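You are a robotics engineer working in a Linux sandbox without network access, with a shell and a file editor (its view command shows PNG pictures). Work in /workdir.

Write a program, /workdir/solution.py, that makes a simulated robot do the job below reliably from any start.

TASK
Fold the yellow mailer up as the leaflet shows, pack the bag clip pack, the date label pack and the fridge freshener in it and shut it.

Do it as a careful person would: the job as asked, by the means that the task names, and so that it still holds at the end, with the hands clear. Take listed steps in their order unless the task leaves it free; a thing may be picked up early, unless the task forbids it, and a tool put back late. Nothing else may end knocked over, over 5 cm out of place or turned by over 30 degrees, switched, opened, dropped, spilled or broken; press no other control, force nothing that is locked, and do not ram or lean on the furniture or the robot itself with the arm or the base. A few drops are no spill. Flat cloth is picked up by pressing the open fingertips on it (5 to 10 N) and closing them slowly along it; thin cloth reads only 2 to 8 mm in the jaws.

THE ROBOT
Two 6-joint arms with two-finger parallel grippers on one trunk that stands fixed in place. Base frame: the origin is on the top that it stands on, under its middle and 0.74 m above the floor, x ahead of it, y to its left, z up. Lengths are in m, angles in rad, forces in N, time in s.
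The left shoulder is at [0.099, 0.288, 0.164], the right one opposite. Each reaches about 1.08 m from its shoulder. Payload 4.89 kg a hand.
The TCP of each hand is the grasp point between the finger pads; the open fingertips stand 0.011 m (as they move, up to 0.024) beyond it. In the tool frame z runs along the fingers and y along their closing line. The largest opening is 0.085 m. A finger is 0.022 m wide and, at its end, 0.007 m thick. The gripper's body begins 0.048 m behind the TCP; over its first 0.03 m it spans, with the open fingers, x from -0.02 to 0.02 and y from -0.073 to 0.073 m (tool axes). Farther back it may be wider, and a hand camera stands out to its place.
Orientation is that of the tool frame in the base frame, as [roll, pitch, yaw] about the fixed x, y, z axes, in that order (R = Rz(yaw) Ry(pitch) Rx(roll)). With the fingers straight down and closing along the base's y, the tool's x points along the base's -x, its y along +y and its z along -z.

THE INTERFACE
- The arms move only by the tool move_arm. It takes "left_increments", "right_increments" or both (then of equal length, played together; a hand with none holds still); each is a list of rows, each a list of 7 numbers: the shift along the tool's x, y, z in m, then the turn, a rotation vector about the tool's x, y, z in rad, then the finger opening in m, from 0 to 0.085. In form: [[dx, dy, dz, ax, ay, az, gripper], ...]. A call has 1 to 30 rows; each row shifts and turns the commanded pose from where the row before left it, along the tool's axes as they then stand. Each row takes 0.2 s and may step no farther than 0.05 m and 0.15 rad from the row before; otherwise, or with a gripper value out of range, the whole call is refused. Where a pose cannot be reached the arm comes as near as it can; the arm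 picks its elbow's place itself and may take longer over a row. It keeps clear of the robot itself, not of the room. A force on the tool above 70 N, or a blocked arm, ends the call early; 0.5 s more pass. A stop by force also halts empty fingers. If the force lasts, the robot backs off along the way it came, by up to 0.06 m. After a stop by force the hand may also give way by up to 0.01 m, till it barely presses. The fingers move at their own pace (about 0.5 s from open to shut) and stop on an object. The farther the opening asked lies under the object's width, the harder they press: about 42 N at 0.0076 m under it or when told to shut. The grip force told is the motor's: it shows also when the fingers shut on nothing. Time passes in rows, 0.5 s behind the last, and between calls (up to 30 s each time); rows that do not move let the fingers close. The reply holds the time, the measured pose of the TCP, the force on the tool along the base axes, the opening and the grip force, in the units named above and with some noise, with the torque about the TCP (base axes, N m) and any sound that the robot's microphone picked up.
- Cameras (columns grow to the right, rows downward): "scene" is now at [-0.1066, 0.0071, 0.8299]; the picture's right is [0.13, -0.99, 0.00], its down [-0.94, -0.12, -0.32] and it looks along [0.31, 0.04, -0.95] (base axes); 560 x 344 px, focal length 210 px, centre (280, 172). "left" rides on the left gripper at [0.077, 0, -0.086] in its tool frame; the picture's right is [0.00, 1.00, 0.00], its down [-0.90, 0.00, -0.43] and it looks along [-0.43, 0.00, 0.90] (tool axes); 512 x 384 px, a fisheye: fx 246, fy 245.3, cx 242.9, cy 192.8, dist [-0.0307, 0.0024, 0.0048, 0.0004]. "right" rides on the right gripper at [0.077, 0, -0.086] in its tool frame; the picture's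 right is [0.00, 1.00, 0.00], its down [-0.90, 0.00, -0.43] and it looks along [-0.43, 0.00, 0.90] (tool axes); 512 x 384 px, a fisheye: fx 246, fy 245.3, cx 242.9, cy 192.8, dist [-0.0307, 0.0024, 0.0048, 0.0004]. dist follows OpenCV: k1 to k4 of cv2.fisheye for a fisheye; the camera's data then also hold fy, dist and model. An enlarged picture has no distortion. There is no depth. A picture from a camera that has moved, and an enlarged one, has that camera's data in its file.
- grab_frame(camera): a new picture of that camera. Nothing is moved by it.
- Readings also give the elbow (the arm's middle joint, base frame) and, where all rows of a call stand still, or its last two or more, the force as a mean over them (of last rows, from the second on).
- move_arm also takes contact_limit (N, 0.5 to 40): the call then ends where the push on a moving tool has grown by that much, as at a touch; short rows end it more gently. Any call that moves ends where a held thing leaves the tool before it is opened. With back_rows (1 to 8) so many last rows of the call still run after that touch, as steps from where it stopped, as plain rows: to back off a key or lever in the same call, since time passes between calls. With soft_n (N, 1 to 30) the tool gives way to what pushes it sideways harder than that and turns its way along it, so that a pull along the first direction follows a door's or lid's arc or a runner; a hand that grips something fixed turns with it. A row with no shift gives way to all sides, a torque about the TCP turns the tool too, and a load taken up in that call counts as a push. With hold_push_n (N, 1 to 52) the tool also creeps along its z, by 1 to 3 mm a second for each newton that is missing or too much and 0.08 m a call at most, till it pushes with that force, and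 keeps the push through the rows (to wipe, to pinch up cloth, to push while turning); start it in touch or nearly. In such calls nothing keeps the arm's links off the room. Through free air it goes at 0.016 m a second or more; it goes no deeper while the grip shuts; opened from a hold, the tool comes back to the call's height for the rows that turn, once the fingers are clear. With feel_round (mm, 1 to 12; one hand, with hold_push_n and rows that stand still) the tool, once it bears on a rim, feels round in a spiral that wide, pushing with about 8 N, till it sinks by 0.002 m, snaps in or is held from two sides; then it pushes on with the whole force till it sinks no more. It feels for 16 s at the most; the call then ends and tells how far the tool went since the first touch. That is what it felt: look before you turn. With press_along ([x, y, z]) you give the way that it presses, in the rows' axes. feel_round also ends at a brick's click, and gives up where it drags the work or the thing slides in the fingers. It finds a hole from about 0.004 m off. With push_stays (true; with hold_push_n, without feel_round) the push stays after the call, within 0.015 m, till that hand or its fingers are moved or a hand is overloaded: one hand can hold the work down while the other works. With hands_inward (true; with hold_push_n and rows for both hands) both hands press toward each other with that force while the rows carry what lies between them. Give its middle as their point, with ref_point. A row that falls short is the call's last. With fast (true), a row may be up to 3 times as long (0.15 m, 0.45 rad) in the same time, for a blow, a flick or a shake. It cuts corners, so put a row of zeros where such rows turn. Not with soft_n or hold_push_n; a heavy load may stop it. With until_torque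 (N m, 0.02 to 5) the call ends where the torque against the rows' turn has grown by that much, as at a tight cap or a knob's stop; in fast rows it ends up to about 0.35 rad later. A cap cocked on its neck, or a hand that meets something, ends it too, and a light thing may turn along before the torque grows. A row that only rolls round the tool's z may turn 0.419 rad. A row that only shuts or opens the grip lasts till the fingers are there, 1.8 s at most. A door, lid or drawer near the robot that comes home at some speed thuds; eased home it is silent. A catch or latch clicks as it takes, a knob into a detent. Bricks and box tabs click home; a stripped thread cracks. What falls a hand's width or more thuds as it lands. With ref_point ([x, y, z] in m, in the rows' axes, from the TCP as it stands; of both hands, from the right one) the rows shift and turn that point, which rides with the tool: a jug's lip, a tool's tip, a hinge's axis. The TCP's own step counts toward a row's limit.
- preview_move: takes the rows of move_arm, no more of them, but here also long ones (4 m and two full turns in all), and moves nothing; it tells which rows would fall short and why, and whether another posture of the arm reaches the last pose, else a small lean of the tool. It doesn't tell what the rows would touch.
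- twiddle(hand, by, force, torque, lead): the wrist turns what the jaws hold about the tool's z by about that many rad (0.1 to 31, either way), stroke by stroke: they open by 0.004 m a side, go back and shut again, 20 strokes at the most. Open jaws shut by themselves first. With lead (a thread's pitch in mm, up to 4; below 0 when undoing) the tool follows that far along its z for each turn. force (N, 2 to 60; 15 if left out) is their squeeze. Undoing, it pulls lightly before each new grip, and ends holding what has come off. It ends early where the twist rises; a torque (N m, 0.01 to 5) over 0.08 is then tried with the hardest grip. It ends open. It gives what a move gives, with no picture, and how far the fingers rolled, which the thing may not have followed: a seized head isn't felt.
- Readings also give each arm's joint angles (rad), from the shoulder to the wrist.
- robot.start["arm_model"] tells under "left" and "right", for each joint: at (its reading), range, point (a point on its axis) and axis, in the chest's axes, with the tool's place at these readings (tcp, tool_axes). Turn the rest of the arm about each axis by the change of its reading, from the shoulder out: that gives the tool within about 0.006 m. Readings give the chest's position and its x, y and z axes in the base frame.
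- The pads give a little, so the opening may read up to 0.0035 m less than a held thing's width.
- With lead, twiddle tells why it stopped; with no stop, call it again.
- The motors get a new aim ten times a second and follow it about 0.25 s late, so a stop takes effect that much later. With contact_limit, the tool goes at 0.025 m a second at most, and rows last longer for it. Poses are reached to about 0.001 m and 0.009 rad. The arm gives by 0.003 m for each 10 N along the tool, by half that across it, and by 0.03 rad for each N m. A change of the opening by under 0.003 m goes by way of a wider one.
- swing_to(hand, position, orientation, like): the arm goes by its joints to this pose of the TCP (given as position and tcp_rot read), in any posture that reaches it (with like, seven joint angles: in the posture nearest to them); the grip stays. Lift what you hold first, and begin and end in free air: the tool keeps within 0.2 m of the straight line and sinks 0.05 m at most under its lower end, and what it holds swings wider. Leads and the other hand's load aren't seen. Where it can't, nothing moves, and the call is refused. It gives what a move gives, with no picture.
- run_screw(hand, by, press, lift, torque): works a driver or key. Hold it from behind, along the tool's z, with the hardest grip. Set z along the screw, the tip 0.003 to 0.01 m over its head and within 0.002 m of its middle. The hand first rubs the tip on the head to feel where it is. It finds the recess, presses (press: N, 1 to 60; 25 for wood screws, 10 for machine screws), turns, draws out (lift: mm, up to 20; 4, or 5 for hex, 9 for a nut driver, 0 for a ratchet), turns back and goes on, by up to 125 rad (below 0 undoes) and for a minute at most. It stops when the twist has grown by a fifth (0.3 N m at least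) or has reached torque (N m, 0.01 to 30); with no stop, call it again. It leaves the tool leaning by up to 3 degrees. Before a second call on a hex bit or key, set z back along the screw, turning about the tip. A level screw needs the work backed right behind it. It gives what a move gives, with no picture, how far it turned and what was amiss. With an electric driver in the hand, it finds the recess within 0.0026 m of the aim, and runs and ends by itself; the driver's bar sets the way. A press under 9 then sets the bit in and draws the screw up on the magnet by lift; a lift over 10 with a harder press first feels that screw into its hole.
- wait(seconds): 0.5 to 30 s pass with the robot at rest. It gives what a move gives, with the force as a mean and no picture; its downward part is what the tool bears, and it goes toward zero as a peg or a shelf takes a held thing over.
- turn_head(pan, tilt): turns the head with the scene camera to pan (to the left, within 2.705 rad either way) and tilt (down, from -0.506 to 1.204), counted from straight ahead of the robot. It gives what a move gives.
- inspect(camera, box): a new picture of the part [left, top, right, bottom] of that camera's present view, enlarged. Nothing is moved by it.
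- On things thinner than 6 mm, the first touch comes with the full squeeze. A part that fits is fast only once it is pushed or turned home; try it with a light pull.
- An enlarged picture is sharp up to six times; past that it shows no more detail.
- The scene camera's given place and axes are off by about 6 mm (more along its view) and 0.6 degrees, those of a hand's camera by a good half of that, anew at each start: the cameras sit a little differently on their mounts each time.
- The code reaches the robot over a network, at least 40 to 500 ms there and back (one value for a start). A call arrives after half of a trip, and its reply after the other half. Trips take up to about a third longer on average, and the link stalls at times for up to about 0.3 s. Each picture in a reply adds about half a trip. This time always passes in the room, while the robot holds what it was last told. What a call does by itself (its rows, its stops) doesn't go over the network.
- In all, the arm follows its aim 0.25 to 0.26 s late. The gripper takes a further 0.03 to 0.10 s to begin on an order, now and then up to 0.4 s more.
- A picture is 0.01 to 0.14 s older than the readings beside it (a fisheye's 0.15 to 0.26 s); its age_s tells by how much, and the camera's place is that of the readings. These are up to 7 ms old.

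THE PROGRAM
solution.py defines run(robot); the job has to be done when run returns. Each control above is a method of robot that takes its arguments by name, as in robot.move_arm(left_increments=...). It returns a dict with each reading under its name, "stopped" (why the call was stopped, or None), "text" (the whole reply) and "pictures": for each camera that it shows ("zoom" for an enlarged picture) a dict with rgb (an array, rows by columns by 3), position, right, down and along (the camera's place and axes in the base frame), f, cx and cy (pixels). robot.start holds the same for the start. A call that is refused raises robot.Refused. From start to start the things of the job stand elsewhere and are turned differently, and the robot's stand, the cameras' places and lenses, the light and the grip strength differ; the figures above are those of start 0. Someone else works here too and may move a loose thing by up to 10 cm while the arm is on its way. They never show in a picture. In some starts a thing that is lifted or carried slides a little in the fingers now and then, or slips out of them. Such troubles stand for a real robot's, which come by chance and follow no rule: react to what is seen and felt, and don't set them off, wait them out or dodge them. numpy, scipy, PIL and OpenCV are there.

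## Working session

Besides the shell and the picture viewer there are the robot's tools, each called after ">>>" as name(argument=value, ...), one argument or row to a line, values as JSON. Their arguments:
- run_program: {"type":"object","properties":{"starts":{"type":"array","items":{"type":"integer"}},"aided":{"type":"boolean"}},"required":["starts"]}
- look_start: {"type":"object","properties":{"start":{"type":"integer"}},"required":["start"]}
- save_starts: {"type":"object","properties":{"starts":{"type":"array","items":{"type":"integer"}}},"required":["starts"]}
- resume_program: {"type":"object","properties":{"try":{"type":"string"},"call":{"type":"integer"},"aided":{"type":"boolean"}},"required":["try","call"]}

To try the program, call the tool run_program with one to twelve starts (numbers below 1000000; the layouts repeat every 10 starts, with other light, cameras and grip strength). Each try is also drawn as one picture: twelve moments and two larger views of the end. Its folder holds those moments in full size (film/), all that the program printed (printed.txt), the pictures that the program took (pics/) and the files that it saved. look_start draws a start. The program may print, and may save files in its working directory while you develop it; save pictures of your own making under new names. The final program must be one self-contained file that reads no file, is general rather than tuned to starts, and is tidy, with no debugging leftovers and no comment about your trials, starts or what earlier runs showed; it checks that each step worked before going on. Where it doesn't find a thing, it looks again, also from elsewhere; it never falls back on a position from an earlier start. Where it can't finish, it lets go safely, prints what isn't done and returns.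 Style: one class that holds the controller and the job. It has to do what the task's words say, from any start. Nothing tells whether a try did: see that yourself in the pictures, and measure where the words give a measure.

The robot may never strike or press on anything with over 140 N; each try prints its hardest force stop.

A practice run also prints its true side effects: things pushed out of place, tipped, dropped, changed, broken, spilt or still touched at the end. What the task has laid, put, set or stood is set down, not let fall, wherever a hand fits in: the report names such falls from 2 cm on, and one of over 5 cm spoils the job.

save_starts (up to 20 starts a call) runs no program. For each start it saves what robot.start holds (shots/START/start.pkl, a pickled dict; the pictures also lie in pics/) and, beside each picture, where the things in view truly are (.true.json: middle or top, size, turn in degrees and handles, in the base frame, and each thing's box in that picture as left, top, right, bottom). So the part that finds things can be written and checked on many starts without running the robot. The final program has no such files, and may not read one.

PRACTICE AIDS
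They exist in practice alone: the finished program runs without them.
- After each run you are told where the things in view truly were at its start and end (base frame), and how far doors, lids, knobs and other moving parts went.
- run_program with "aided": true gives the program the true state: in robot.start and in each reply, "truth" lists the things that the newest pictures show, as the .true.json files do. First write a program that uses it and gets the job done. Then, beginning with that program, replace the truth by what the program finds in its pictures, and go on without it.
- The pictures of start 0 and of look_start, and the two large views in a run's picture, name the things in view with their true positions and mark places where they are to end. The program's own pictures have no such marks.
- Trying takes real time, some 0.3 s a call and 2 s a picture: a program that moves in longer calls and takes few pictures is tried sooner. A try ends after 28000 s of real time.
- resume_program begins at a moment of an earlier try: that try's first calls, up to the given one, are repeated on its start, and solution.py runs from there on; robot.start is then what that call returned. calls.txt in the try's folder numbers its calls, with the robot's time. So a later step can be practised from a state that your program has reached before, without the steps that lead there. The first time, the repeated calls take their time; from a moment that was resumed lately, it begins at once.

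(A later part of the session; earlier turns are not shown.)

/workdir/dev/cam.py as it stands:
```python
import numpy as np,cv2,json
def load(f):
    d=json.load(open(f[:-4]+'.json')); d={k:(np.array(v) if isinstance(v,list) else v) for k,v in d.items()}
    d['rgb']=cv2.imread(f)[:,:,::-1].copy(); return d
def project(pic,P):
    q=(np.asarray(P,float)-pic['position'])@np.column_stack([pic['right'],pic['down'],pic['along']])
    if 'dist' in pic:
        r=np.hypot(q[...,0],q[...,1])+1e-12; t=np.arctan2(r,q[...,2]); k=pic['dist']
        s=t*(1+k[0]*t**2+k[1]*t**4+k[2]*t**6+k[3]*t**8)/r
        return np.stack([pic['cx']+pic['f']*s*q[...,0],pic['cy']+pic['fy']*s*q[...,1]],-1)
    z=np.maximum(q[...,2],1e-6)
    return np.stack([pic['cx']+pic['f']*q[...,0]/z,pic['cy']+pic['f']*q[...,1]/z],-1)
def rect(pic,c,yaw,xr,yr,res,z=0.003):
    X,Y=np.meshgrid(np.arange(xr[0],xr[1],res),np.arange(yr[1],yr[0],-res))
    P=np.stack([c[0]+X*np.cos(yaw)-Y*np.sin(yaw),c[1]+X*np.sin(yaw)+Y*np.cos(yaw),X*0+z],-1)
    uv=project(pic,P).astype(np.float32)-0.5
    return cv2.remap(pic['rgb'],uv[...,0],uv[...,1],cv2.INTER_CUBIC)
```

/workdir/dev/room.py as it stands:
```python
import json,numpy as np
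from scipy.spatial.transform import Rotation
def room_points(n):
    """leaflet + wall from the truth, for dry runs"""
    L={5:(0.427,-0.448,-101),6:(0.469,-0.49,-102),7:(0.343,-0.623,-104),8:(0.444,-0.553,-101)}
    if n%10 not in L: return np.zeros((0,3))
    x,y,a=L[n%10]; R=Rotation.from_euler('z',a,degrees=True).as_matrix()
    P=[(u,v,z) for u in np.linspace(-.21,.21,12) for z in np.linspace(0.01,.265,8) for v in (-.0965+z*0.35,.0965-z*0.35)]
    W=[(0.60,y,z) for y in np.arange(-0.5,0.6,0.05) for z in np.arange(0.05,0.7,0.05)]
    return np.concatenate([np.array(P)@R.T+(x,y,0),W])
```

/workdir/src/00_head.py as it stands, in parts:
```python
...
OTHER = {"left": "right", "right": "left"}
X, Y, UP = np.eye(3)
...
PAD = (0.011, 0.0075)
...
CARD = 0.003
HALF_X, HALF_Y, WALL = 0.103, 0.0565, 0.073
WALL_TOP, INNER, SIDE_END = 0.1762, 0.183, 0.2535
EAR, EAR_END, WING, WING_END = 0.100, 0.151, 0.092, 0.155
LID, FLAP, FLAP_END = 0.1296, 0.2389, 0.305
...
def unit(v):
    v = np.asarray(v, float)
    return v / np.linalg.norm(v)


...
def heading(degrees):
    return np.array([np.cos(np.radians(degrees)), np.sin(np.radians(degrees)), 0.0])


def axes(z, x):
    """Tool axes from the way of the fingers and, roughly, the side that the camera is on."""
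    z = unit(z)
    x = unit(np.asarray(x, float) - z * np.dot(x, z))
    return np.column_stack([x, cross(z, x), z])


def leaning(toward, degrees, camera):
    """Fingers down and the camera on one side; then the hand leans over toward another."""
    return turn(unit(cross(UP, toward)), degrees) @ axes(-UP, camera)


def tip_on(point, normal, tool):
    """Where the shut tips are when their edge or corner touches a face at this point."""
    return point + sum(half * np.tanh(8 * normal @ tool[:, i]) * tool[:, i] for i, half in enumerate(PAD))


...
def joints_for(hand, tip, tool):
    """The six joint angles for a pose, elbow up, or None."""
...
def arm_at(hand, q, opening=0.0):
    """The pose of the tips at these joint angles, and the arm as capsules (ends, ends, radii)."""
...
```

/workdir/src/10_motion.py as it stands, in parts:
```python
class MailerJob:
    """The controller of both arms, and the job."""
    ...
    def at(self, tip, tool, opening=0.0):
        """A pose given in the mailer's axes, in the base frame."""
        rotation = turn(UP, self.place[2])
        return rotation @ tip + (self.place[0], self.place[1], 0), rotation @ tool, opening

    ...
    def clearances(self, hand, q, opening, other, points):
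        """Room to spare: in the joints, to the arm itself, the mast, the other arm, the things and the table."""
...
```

View /workdir/pics/a.png

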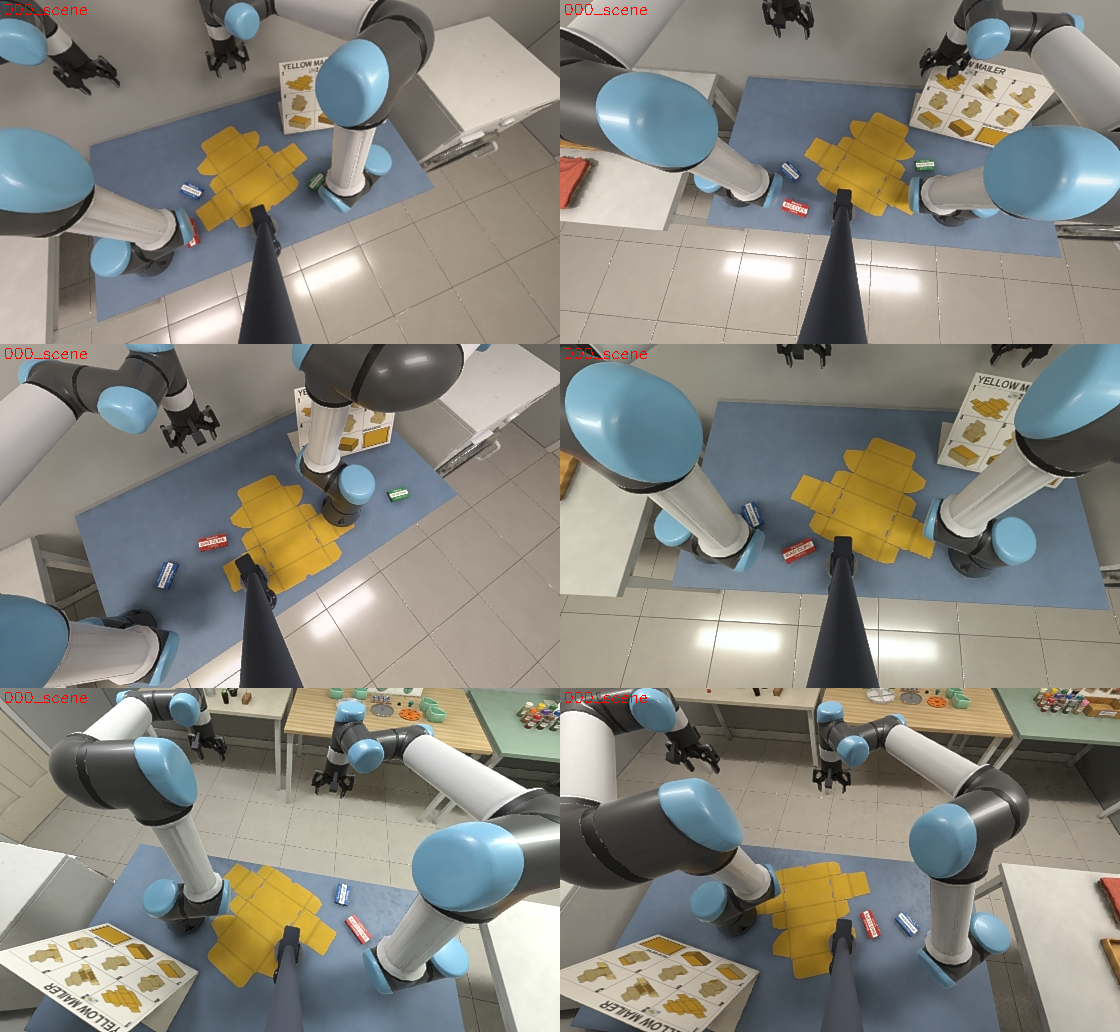

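```bash
cd /workdir && cat > src/05_paths.py <<'E'


def on_panel(hinge, out, angle, radius, tool):
    """The tips touching the underside of a panel that has been raised by angle from the way out."""
    a = np.radians(angle)
    along, under = np.cos(a) * out + np.sin(a) * UP, np.sin(a) * out - np.cos(a) * UP
    return tip_on(hinge + CARD / 2 * (UP + under) + radius * along, under, tool)


def on_edge(hinge, out, angle, length, tool, overlap=0.0):
    """The side of the fingers against the free edge of a panel, with the tips reaching past it by overlap."""
    a = np.radians(angle)
    along, under = np.cos(a) * out + np.sin(a) * UP, np.sin(a) * out - np.cos(a) * UP
    across = unit(out - tool[:, 2] * (out @ tool[:, 2]))
    width = sum(half * abs(across @ tool[:, i]) for i, half in enumerate(PAD))
    return hinge + CARD / 2 * (UP + under) + length * along + width * across + overlap * tool[:, 2]


def scoop_path(hinge, out, length, camera, lean, top):
    """From the table at a panel's edge: tilt the fingers under it while taking it up along its arc."""
    path = []
    for rise in np.arange(0.0012, np.radians(top) * length, 0.0016):
        if rise < 0.014 or round(rise / 0.0016) % 3 == 0:
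            tool = leaning(out, min(lean, 2500 * (rise - 0.0012)), camera)
            path.append((on_edge(hinge, out, np.degrees(rise / length), length, tool), tool))
    return path


def ear_path(side, end, wall_angle, top):
    """Round an ear of the front (end -1) or back (end 1) wall, pushing it low down and near its tip."""
    path, height, tilt = [], 0.021, np.radians(wall_angle)
    for angle in np.arange(-25, top + 1, 7.5):
        a = np.radians(angle)
        along, normal = np.array([side * np.cos(a), -end * np.sin(a), 0]), np.array([side * np.sin(a), end * np.cos(a), 0])
        swing = np.clip(100 - angle, -35, 10) if end > 0 else np.clip(angle - 110, -10, 5)
        toward = heading(swing) * (side, 1, 1)
        tool = leaning(toward, 35, toward)
        point = np.array([side * EAR, end * (HALF_Y + height / np.tan(tilt)), 0]) + 0.037 * along + CARD / 2 * normal
        tip = tip_on(point, normal, tool)
        path.append((np.array([tip[0], tip[1], 0.015]), tool))
    return path
E
cat > dev/feas.py <<'E'
import sys,glob
sys.path.insert(0,'/workdir/dev')
src=''.join(open('/workdir/src/'+f).read() for f in ('00_head.py','05_paths.py','10_motion.py')); exec(src)
from room import room_points
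import pickle
class R: start=pickle.load(open('/workdir/shots/5/start.pkl','rb'))
J=MailerJob(R); J.room=room_points(5)
NAMES='lim self mast other room'.split()
def margin(h,path,hold):
    hh=OTHER[h]; pts=np.concatenate([J.room,[[0,0,0]]])
    if hold is None: other=arm_at(hh,joints_for(hh,np.array([0.36,0.4 if hh=='left' else -0.4,0.36]),axes(-UP,-X)))[2]; C=[]
    else:
        hp=J.at(*hold); q=joints_for(hh,*hp[:2])
        if q is None: return -1,'H'
        other=arm_at(hh,q)[2]; far=(other[0]+5,other[1]+5,other[2]); C=[J.clearances(hh,q,0,far,pts)[:5]]
    for p in path:
        P=J.at(*p); C.append(J.clearances(h,joints_for(h,*P[:2]),P[2],other,pts)[:5])
    C=np.array(C); i,j=np.unravel_index(C.argmin(),C.shape)
    return C.min(),('H' if i==0 and hold is not None else '')+NAMES[j][:2]
def table(name,options,xs=(0.19,0.22,0.25,0.28,0.31),ys=(0.18,0.14,0.1,0.05,0,-0.05,-0.1),yaw=-90):
    print('==',name)
    for x in xs:
        row=[]
        for y in ys:
            J.place=np.array([x,y,yaw]); res=[(*margin(*o),k) for k,o in enumerate(options)]
            m=max(res); row.append('%4d %-4s#%-2d'%(m[0]*1000,m[1],m[2]))
        print('%.2f'%x,'|'.join(row))
if __name__=='__main__':
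    print('     '+'|'.join('%12.2f'%y for y in (0.18,0.14,0.1,0.05,0,-0.05,-0.1)))
    V=lambda *a: np.array(a,float)
    o=[]
    for h,s in (('left',-1),('right',1)):
      for xs in (s,-s):
        for cam in (Y,-Y):
            for hc in (-s*X,):
                hinge=V(xs*0.07,-HALF_Y,0); p=scoop_path(hinge,-Y,WALL,cam,30,45)[::4]; t=p[-1][1]
                p+=[(on_panel(hinge,-Y,a,0.06,t),t) for a in (60,75)]
                o.append((h,p,(V(xs*0.07,0.03,0),leaning(unit(Y-s*X),25,hc))))
    table('front scoop',o)
    o=[]
    for h,s in (('left',-1),('right',1)):
        for cam in (Y,-Y):
          for x in (0.0,s*0.05):
            hinge=V(x,HALF_Y,0); p=scoop_path(hinge,Y,FLAP_END-HALF_Y,cam,10,25)[::4]
            o.append((h,p,(V(x,0.0,0),leaning(-s*X,10,-s*X))))
    table('chain lift',o)
    o=[]
    for h,s in (('left',-1),('right',1)):
        for cam in (Y,-Y):
          for x in (0.0,-s*0.06):
            hinge=V(x,HALF_Y,0); t=leaning(Y,30,cam)
            p=[(on_panel(hinge,Y,a,r,t),t) for a,r in ((40,.235),(60,.225),(90,.2),(105,.15),(115,.1),(122,.062),(155,.06))]
            o.append((h,p,(V(-s*0.17,0.0,0),leaning(-s*X,25,-s*X))))
    table('chain over',o)
    o=[]
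    for h,s in (('left',-1),('right',1)):
        for cam in (Y,-Y):
          for x in (s*0.06,0.0,-s*0.06):
            hinge=V(x,-HALF_Y,0); t=leaning(-Y,30,cam)
            p=[(on_panel(hinge,-Y,a,0.06,t),t) for a in (30,60,90,120,155)]
            o.append((h,p,(V(-s*0.17,0.0,0),leaning(-s*X,25,-s*X))))
    table('front over',o)
    for h,s in (('left',-1),('right',1)):
        hold=(V(-s*0.04,0.0,0),leaning(-s*X,25,-Y))
        table('ears '+h,[(h,ear_path(s,1,82,140)[::3]+ear_path(s,-1,82,140)[::3],hold)])
        o=[]
        for cam in (-Y,s*X,-s*X):
          for lean in (10,30):
            hinge=V(s*HALF_X,0,0); p=scoop_path(hinge,s*X,SIDE_END-HALF_X,cam,lean,30)[::4]
            o.append((h,p,hold))
        table('side scoop '+h,o)
        t=leaning(s*X,30,-Y); hinge=V(s*HALF_X,0,0)
        table('side raise '+h,[(h,[(on_panel(hinge,s*X,a,0.135,t),t) for a in (15,45,90)]+[(V(s*0.045,0,0.09),axes(-UP,-Y)),(V(s*0.075,0,0.03),axes(-UP,-Y),0.06)],(V(-s*0.06,0.0,0),leaning(-s*X,25,-Y)))])
E
python3 dev/feas.py
```

```text
             0.18|        0.14|        0.10|        0.05|        0.00|       -0.05|       -0.10
== front scoop
0.19    0 ma  #3 | -31 ma  #3 |  -8 se  #1 |   8 ma  #1 | -31 ma  #5 |   8 ma  #5 |  -8 se  #5 
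0.22    7 ma  #3 | -25 ma  #3 | -14 se  #1 |  15 ma  #1 | -25 ma  #5 |  15 ma  #5 | -14 se  #5 
0.25   19 ma  #2 | -13 ma  #3 | -15 ot  #6 |  25 se  #1 | -13 ma  #5 |  25 se  #5 | -15 ot  #3 
0.28   28 li  #3 |   9 ma  #2 | -14 ot  #7 |  20 se  #1 |   9 ma  #4 |  20 se  #5 | -14 ot  #3 
0.31   26 se  #3 |  23 ma  #2 |  -2 ma  #2 |  16 se  #1 |  23 ma  #4 |  16 se  #5 |  -2 ma  #6 
== chain lift
0.19    9 ro  #3 |   6 ro  #7 |   5 ro  #3 |   5 ro  #3 |   5 ro  #3 |   5 ro  #3 |   5 ro  #3 
0.22  -14 ro  #3 | -21 ro  #7 | -24 ro  #3 | -24 ro  #3 | -24 ro  #7 | -24 ro  #6 | -24 ro  #3 
0.25  -20 ro  #3 | -29 ro  #7 | -39 ro  #2 | -39 ro  #3 | -39 ro  #3 | -39 ro  #7 | -39 ro  #7 
0.28  -23 ro  #3 | -31 ro  #6 | -39 ro  #6 | -39 ro  #6 | -39 ro  #2 | -39 ro  #2 | -39 ro  #2 
0.31  -25 ro  #3 | -34 ro  #3 | -32 ro  #6 | -34 ro  #2 | -34 ro  #3 | -34 ro  #6 | -32 ro  #2 
== chain over
0.19  -11 ro  #3 | -11 ro  #3 | -16 ro  #3 | -53 Hse #3 | -74 Hse #3 | -53 Hse #7 | -16 ro  #7 
0.22  -16 ro  #3 | -16 ro  #3 | -24 ro  #3 | -35 Hse #3 | -59 Hse #7 | -35 Hse #7 | -24 ro  #7 
0.25  -19 ro  #3 | -30 ro  #3 | -28 ro  #2 | -27 ro  #2 | -39 Hse #3 | -27 ro  #6 | -28 ro  #6 
0.28  -22 ro  #3 | -29 ro  #7 | -25 ro  #3 | -25 ro  #3 | -25 ro  #7 | -25 ro  #7 | -25 ro  #7 
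0.31  -20 ro  #3 | -23 ro  #3 | -26 ro  #3 | -26 ro  #7 | -26 ro  #7 | -26 ro  #3 | -26 ro  #7 
== front over
0.19   19 ma  #5 |   3 se  #4 | -12 Hse #4 | -53 Hse #4 | -74 Hse #5 | -53 Hse #10| -12 Hse #10
0.22   23 se  #5 |   4 se  #4 |   3 Hse #4 | -35 Hse #3 | -59 Hse #11| -35 Hse #9 |   3 Hse #10
0.25   27 se  #5 |   9 se  #4 |  17 ma  #4 | -14 Hse #4 | -39 Hse #3 | -14 Hse #10|  17 ma  #7 
0.28   22 se  #5 |  28 ma  #2 |  34 Hli #4 |   7 Hse #3 | -16 Hse #9 |   7 Hse #9 |  34 Hli #10
0.31   20 se  #5 |  43 se  #2 |  34 li  #4 |  28 li  #3 |   7 Hse #9 |  28 li  #9 |  34 li  #10
== ears left
0.19 -1000 li  #0 |-1000 li  #0 |-1000 li  #0 |-1000 li  #0 |-1000 li  #0 |-121 se  #0 | -66 Hse #0 
0.22 -1000 li  #0 |-1000 li  #0 |-1000 li  #0 |-1000 li  #0 |-1000 li  #0 |-110 se  #0 | -50 se  #0 
0.25 -1000 li  #0 |-1000 li  #0 |-1000 li  #0 |-1000 li  #0 |-113 se  #0 | -94 se  #0 | -40 se  #0 
0.28 -1000 li  #0 |-1000 li  #0 |-1000 li  #0 | -97 se  #0 |-104 se  #0 | -76 se  #0 | -26 se  #0 
0.31 -121 se  #0 |-1000 li  #0 | -97 se  #0 | -81 se  #0 | -85 se  #0 | -55 se  #0 |  -9 se  #0 
== side scoop left
0.19 -1000 li  #5 |-1000 li  #5 |-1000 li  #5 |-103 se  #0 | -52 se  #4 | -39 se  #0 | -66 Hse #4 
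0.22  -57 ma  #3 | -69 se  #2 | -72 se  #2 | -51 se  #4 | -44 se  #4 | -26 se  #0 | -47 Hse #4 
0.25  -48 se  #5 | -49 se  #0 | -44 se  #4 | -37 se  #4 | -26 se  #0 |  -9 se  #0 | -26 Hse #4 
0.28  -29 se  #5 | -29 se  #1 | -25 se  #0 | -18 se  #0 |  -8 se  #0 |   9 se  #0 |  -3 Hse #4 
0.31   -7 se  #5 |  -8 se  #1 |  -3 se  #1 |   1 se  #0 |  12 se  #0 |  29 li  #0 |  19 Hse #4 
== side raise left
0.19 -1000 li  #0 |-1000 li  #0 |-1000 li  #0 |-1000 li  #0 |-1000 li  #0 | -80 se  #0 | -72 Hse #0 
0.22  -82 se  #0 | -87 se  #0 | -93 se  #0 | -93 se  #0 | -86 se  #0 | -62 se  #0 | -56 Hse #0 
0.25  -41 se  #0 | -54 se  #0 | -65 se  #0 | -74 se  #0 | -66 se  #0 | -29 se  #0 | -35 Hse #0 
0.28   -9 se  #0 | -25 se  #0 | -34 se  #0 | -39 se  #0 | -29 se  #0 | -11 se  #0 | -12 Hse #0 
0.31   18 se  #0 |   5 se  #0 |   0 se  #0 |  -3 se  #0 |   7 se  #0 |   8 se  #0 |  10 Hse #0 
== ears right
0.19  -69 Hse #0 | -75 Hse #0 | -66 Hse #0 |-121 se  #0 |-1000 li  #0 |-1000 li  #0 |-1000 li  #0 
0.22  -63 Hse #0 | -60 Hse #0 | -50 se  #0 |-110 se  #0 |-1000 li  #0 |-1000 li  #0 |-1000 li  #0 
0.25  -47 Hse #0 | -42 Hse #0 | -40 se  #0 | -94 se  #0 |-113 se  #0 |-1000 li  #0 |-1000 li  #0 
0.28  -28 Hse #0 | -20 Hse #0 | -26 se  #0 | -76 se  #0 |-104 se  #0 | -97 se  #0 |-1000 li  #0 
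0.31   -6 Hse #0 |   3 Hse #0 |  -9 se  #0 | -55 se  #0 | -85 se  #0 | -81 se  #0 | -97 se  #0 
== side scoop right
0.19  -69 Hse #5 | -75 Hse #5 | -66 Hse #4 | -39 se  #0 | -52 se  #4 |-103 se  #0 |-1000 li  #5 
0.22  -63 Hse #5 | -60 Hse #5 | -47 Hse #4 | -26 se  #0 | -44 se  #4 | -51 se  #4 | -72 se  #2 
0.25  -47 Hse #5 | -42 Hse #5 | -26 Hse #4 |  -9 se  #0 | -26 se  #0 | -37 se  #4 | -44 se  #4 
0.28  -28 Hse #5 | -20 Hse #5 |  -3 Hse #4 |   9 se  #0 |  -8 se  #0 | -18 se  #0 | -25 se  #0 
0.31   -6 Hse #5 |   3 Hse #5 |  19 Hse #4 |  29 li  #0 |  12 se  #0 |   1 se  #0 |  -3 se  #1 
== side raise right
0.19  -97 Hse #0 | -72 Hse #0 | -72 Hse #0 | -80 se  #0 |-1000 li  #0 |-1000 li  #0 |-1000 li  #0 
0.22  -60 Hse #0 | -63 Hse #0 | -56 Hse #0 | -62 se  #0 | -86 se  #0 | -93 se  #0 | -93 se  #0 
0.25  -48 Hse #0 | -46 Hse #0 | -35 Hse #0 | -29 se  #0 | -66 se  #0 | -74 se  #0 | -65 se  #0 
0.28  -30 Hse #0 | -25 Hse #0 | -12 Hse #0 | -11 se  #0 | -29 se  #0 | -39 se  #0 | -34 se  #0 
0.31   -8 Hse #0 |  -2 Hse #0 |  10 Hse #0 |   8 se  #0 |   7 se  #0 |  -3 se  #0 |   0 se  #0 
```

```bash
cd /workdir && cat > dev/tab.py <<'E'
import sys; sys.path.insert(0,'/workdir/dev')
from cam import *
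ims=[]
for n in range(10):
    p=load(f'/workdir/shots/{n}/pics/000_scene.png')
    res=0.005
    im=rect(p,(0,0),-np.pi/2,(-0.95,0.95),(-0.5,0.8),res,0.0)[:,:,::-1].copy()
    for x in (0.3,0.4,0.5,0.6,0.7,0,-0.1): cv2.line(im,(0,int((0.8-x)/res)),(400,int((0.8-x)/res)),(0,0,255) if x in (0,0.6) else (255,255,255),1)
    for y in (0,0.42,-0.42): cv2.circle(im,(int((0.95-y)/res),int((0.8-(0.06 if y else 0))/res)),12,(0,255,0),1)
    cv2.putText(im,str(n),(3,14),0,0.5,(0,0,255),1); ims.append(im[:260,:380])
ims+= [ims[0]*0]*2
cv2.imwrite('/workdir/pics/a.png',np.vstack([np.hstack(ims[i:i+4]) for i in (0,4,8)]))
E
python3 dev/tab.py
```

```text
(no output)
```

View /workdir/pics/a.png

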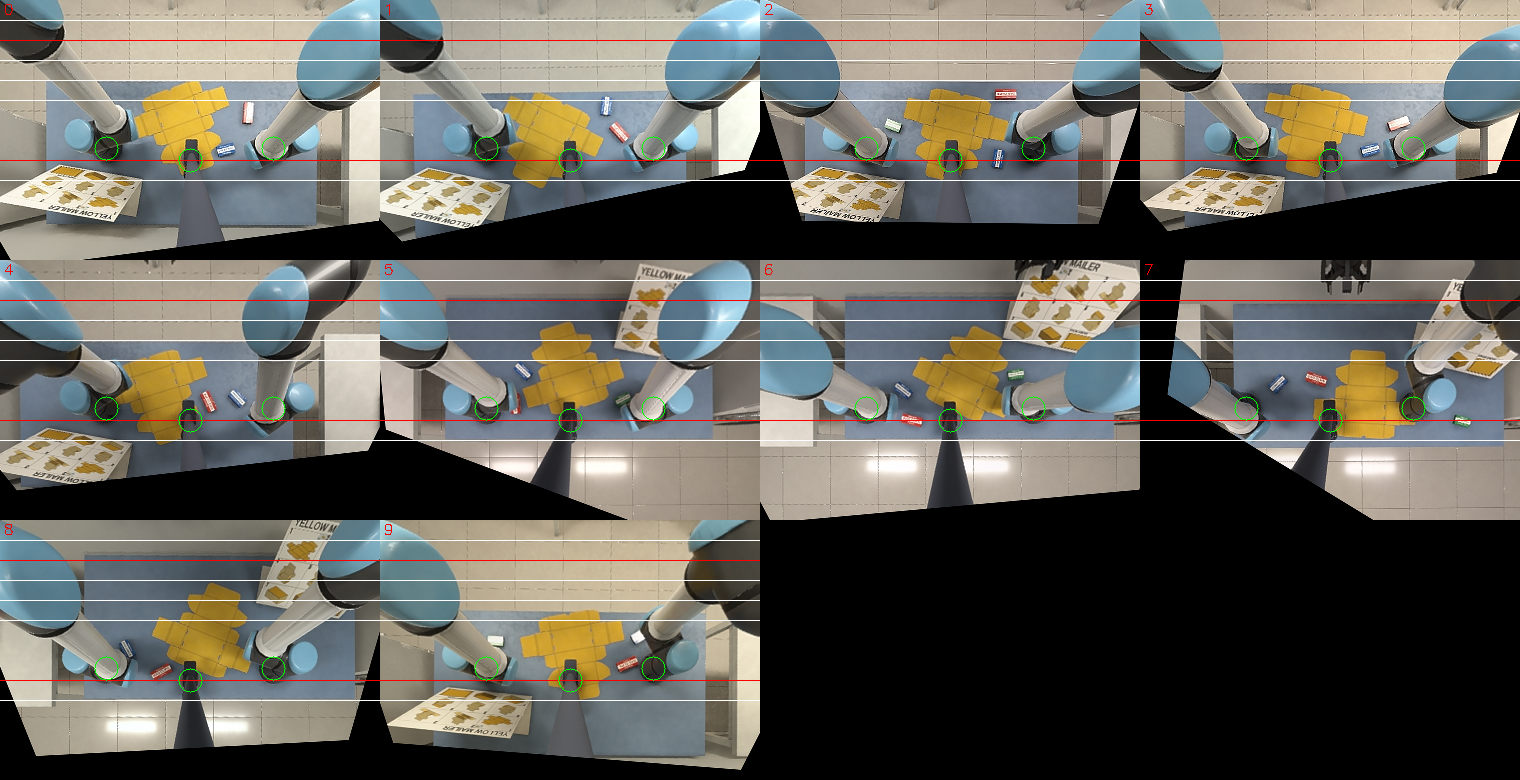

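```bash
cd /workdir && cat > dev/feas2.py <<'E'
import sys; sys.path.insert(0,'/workdir/dev')
from feas import *
import feas
ys=(0.22,0.18,0.15,0.12,0.08,0.04); xs=(0.18,0.21,0.24,0.27,0.30)
V=lambda *a: np.array(a,float)
for yaw in (-90,-70):
  print('YAW',yaw); print('     '+'|'.join('%12.2f'%y for y in ys))
  T=lambda n,o: table(n,o,xs,ys,yaw)
  o=[]
  for h,s in (('left',-1),('right',1)):
      for xx in (s,-s):
        for cam in (Y,-Y):
            hinge=V(xx*0.06,-HALF_Y,0); p=scoop_path(hinge,-Y,WALL,cam,30,45)[::5]; t=p[-1][1]
            p+=[(on_panel(hinge,-Y,a,0.06,t),t) for a in (75,)]
            o.append((h,p,(V(xx*0.06,0.035,0),leaning(unit(Y-s*X),25,unit(Y-s*X)))))
  T('front scoop',o)
  o=[]
  for h,s in (('left',-1),('right',1)):
        for cam in (Y,-Y):
          for x in (0.0,-s*0.06):
            hinge=V(x,HALF_Y,0); t=leaning(Y,10,cam)
            p=[(on_panel(hinge,Y,a,r,t),t) for a,r in ((1,.248),(20,.245),(60,.24),(90,.225),(120,.22),(125,.15),(130,.062),(155,.06))]
            o.append((h,p,(V(-s*0.172,0.0,0),leaning(-s*X,15,-s*X))))
  T('chain',o)
  o=[]
  for h,s in (('left',-1),('right',1)):
        for cam in (Y,-Y):
          for x in (0.0,-s*0.06):
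            hinge=V(x,-HALF_Y,0); t=leaning(-Y,30,cam)
            p=[(on_panel(hinge,-Y,a,0.06,t),t) for a in (30,60,90,120,155)]
            o.append((h,p,(V(-s*0.172,0.0,0),leaning(-s*X,15,-s*X))))
  T('front over',o)
  h,s='right',1
  hold=(V(-s*0.03,0.0,0),leaning(-s*X,8,-Y))
  T('ears '+h,[(h,ear_path(s,1,82,140)[::4]+ear_path(s,-1,82,140)[::4],hold)])
  o=[]
  for cam in (s*X,-s*X):
      hinge=V(s*HALF_X,0,0); t=leaning(s*X,10,cam)
      p=[(on_panel(hinge,s*X,a,0.145,t),t) for a in (1,45,90)]+[(V(s*0.045,0,0.09),axes(-UP,-Y)),(V(s*0.075,0,0.03),axes(-UP,-Y),0.06)]
      o.append((h,p,(V(-s*0.075,0.0,0),leaning(-s*X,15,-Y))))
  T('side',o)
E
python3 dev/feas2.py
```

```text
YAW -90
             0.22|        0.18|        0.15|        0.12|        0.08|        0.04
== front scoop
0.18    0 se  #3 |  10 ma  #3 | -14 ma  #3 | -15 se  #1 |  16 se  #1 |  -6 ma  #1 
0.21   -1 se  #3 |  16 ma  #3 |  -5 ma  #3 | -18 se  #1 |  15 se  #1 |   1 ma  #1 
0.24  -10 se  #3 |  25 ma  #3 |  -2 ma  #3 | -27 ma  #2 |   8 se  #1 |   6 ma  #1 
0.27  -15 se  #3 |  22 se  #3 |  13 ma  #3 |  -1 ma  #2 |   3 se  #1 |  20 ma  #1 
0.30  -11 ma  #5 |  19 se  #3 |  37 ma  #2 |  12 ma  #2 |   0 se  #1 |  34 li  #1 
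== chain
0.18   21 ro  #2 |  21 ro  #3 |  18 ro  #3 |  21 ro  #2 |   8 Hse #3 | -23 Hse #3 
0.21   -3 ro  #2 |  -3 ro  #3 |  -8 ro  #3 |  -3 ro  #2 |  -3 ro  #3 |  -8 Hse #3 
0.24  -19 ro  #2 | -19 ro  #2 | -29 ro  #3 | -19 ro  #2 | -19 ro  #2 | -19 ro  #3 
0.27  -19 ro  #2 | -19 ro  #3 | -34 ro  #3 | -19 ro  #2 | -19 ro  #3 | -28 ro  #3 
0.30  -15 ro  #2 | -22 ro  #3 | -30 ro  #2 | -22 ro  #2 | -29 ro  #3 | -27 ro  #7 
== front over
0.18  -15 se  #3 |  17 ma  #3 |  -5 ma  #3 |  17 ma  #2 | -15 ma  #2 | -42 ma  #2 
0.21  -15 se  #3 |  22 se  #3 |  -5 ma  #3 |  22 se  #2 | -15 ma  #2 | -42 ma  #2 
0.24  -11 se  #3 |  26 se  #3 |   3 ma  #3 |  26 se  #2 |  -4 ma  #2 | -23 ma  #2 
0.27  -14 se  #3 |  23 se  #3 |  25 ma  #1 |  23 se  #2 |  20 ma  #0 |  -9 ma  #0 
0.30  -18 se  #3 |  20 se  #3 |  35 ot  #3 |  25 ma  #1 |  39 ma  #0 |  13 ma  #0 
== ears right
0.18  -57 Hse #0 | -42 Hse #0 | -26 Hse #0 | -34 se  #0 | -85 se  #0 |-1000 li  #0 
0.21  -46 Hse #0 | -29 Hse #0 | -12 Hse #0 | -30 se  #0 | -79 se  #0 |-125 se  #0 
0.24  -30 Hse #0 | -13 Hse #0 |   3 Hse #0 | -21 se  #0 | -68 se  #0 |-109 se  #0 
0.27  -12 Hse #0 |   5 Hse #0 |  21 Hse #0 |  -9 se  #0 | -52 se  #0 | -90 se  #0 
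0.30    5 ro  #0 |  12 ro  #0 |  19 ro  #0 |   5 se  #0 | -34 se  #0 | -68 se  #0 
== side
0.18 -1000 H   #1 | -68 Hse #1 | -64 Hse #1 | -58 Hse #1 | -39 Hse #1 | -52 se  #1 
0.21  -68 Hse #1 | -58 Hse #1 | -53 Hse #1 | -44 Hse #1 | -23 Hse #1 | -38 se  #1 
0.24  -49 Hse #1 | -44 Hse #1 | -37 Hse #1 | -27 Hse #1 |  -6 Hse #1 | -22 se  #1 
0.27  -30 Hse #1 | -26 Hse #1 | -18 Hse #1 |  -7 Hse #1 |  13 Hse #1 |  -3 se  #1 
0.30  -11 Hse #1 |  -5 Hse #1 |   2 Hse #1 |  14 Hse #1 |  26 ot  #1 |  17 se  #1 
YAW -70
             0.22|        0.18|        0.15|        0.12|        0.08|        0.04
== front scoop
0.18    9 ma  #3 | -20 se  #1 |   2 se  #1 |   9 ma  #1 | -20 ma  #1 | -22 ma  #5 
0.21    4 ma  #3 | -22 ma  #7 |   0 se  #1 |  17 ma  #1 | -17 ma  #0 | -15 ma  #5 
0.24    8 ma  #2 | -21 se  #1 |   1 se  #1 |  18 ma  #1 | -16 ma  #5 |  -3 ma  #4 
0.27   23 ma  #2 |  -1 ma  #2 |   5 se  #1 |  18 ma  #0 |   7 ma  #5 |  19 ma  #5 
0.30   40 se  #2 |  25 ma  #2 |  20 ma  #2 |  28 ma  #0 |  30 ma  #4 |  29 li  #5 
== chain
0.18   20 ro  #3 |  32 li  #2 |  42 li  #2 |  39 ro  #2 |  39 ro  #2 |  32 Hli #2 
0.21   10 ro  #2 |  10 ro  #2 |  15 ro  #2 |  10 ro  #2 |  10 ro  #2 |  12 ro  #2 
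0.24  -15 ro  #2 | -16 ro  #2 |  -7 ro  #2 | -15 ro  #2 | -16 ro  #2 | -13 ro  #2 
0.27  -21 ro  #3 | -31 ro  #3 | -21 ro  #2 | -23 ro  #3 | -34 ro  #3 | -30 ro  #2 
0.30  -21 ro  #3 | -34 ro  #3 | -23 ro  #3 | -29 ro  #3 | -37 ro  #2 | -25 ro  #3 
== front over
0.18   11 ma  #3 |  12 se  #2 |   0 ma  #2 | -29 ma  #2 | -55 ma  #3 | -55 ma  #2 
0.21   11 ma  #3 |  11 se  #2 |  -3 ma  #2 | -32 ma  #2 | -52 ma  #3 | -55 ma  #3 
0.24   21 ma  #1 |  14 se  #2 |   0 ma  #0 | -20 ma  #1 | -27 ma  #3 | -33 ma  #3 
0.27   35 li  #1 |  20 se  #2 |  15 ma  #0 |   4 ma  #1 |  -4 ma  #3 | -11 ma  #3 
0.30   35 ot  #1 |  35 ot  #1 |  37 ma  #0 |  29 ma  #1 |  18 ma  #3 |  -4 Hro #3 
== ears right
0.18  -65 Hse #0 | -52 Hse #0 | -35 Hse #0 | -18 se  #0 | -53 se  #0 | -78 se  #0 
0.21  -59 Hse #0 | -42 Hse #0 | -23 Hse #0 |  -2 se  #0 | -36 se  #0 | -60 se  #0 
0.24  -45 Hse #0 | -27 Hse #0 |  -8 Hse #0 |   2 ro  #0 | -17 se  #0 | -40 se  #0 
0.27  -29 Hse #0 | -20 ro  #0 | -24 ro  #0 | -19 ro  #0 | -12 ro  #0 | -18 se  #0 
0.30   -9 Hse #0 | -27 ro  #0 | -23 ro  #0 | -24 ro  #0 | -19 ro  #0 | -18 ro  #0 
== side
0.18 -1000 H   #1 |-1000 H   #1 | -70 Hse #1 | -79 Hse #1 | -57 Hse #1 | -22 Hse #1 
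0.21 -1000 H   #1 | -78 Hse #1 | -76 Hse #1 | -69 Hse #1 | -46 Hse #1 | -12 Hse #1 
0.24  -82 Hse #1 | -69 Hse #1 | -68 Hse #1 | -57 Hse #1 | -32 Hse #1 |   0 Hse #1 
0.27  -62 Hse #1 | -61 Hse #1 | -53 Hse #1 | -40 Hse #1 | -15 Hse #1 |   7 ro  #1 
0.30  -49 Hse #1 | -44 Hse #1 | -35 Hse #1 | -21 Hse #1 |   3 Hse #1 | -19 ro  #1 
```

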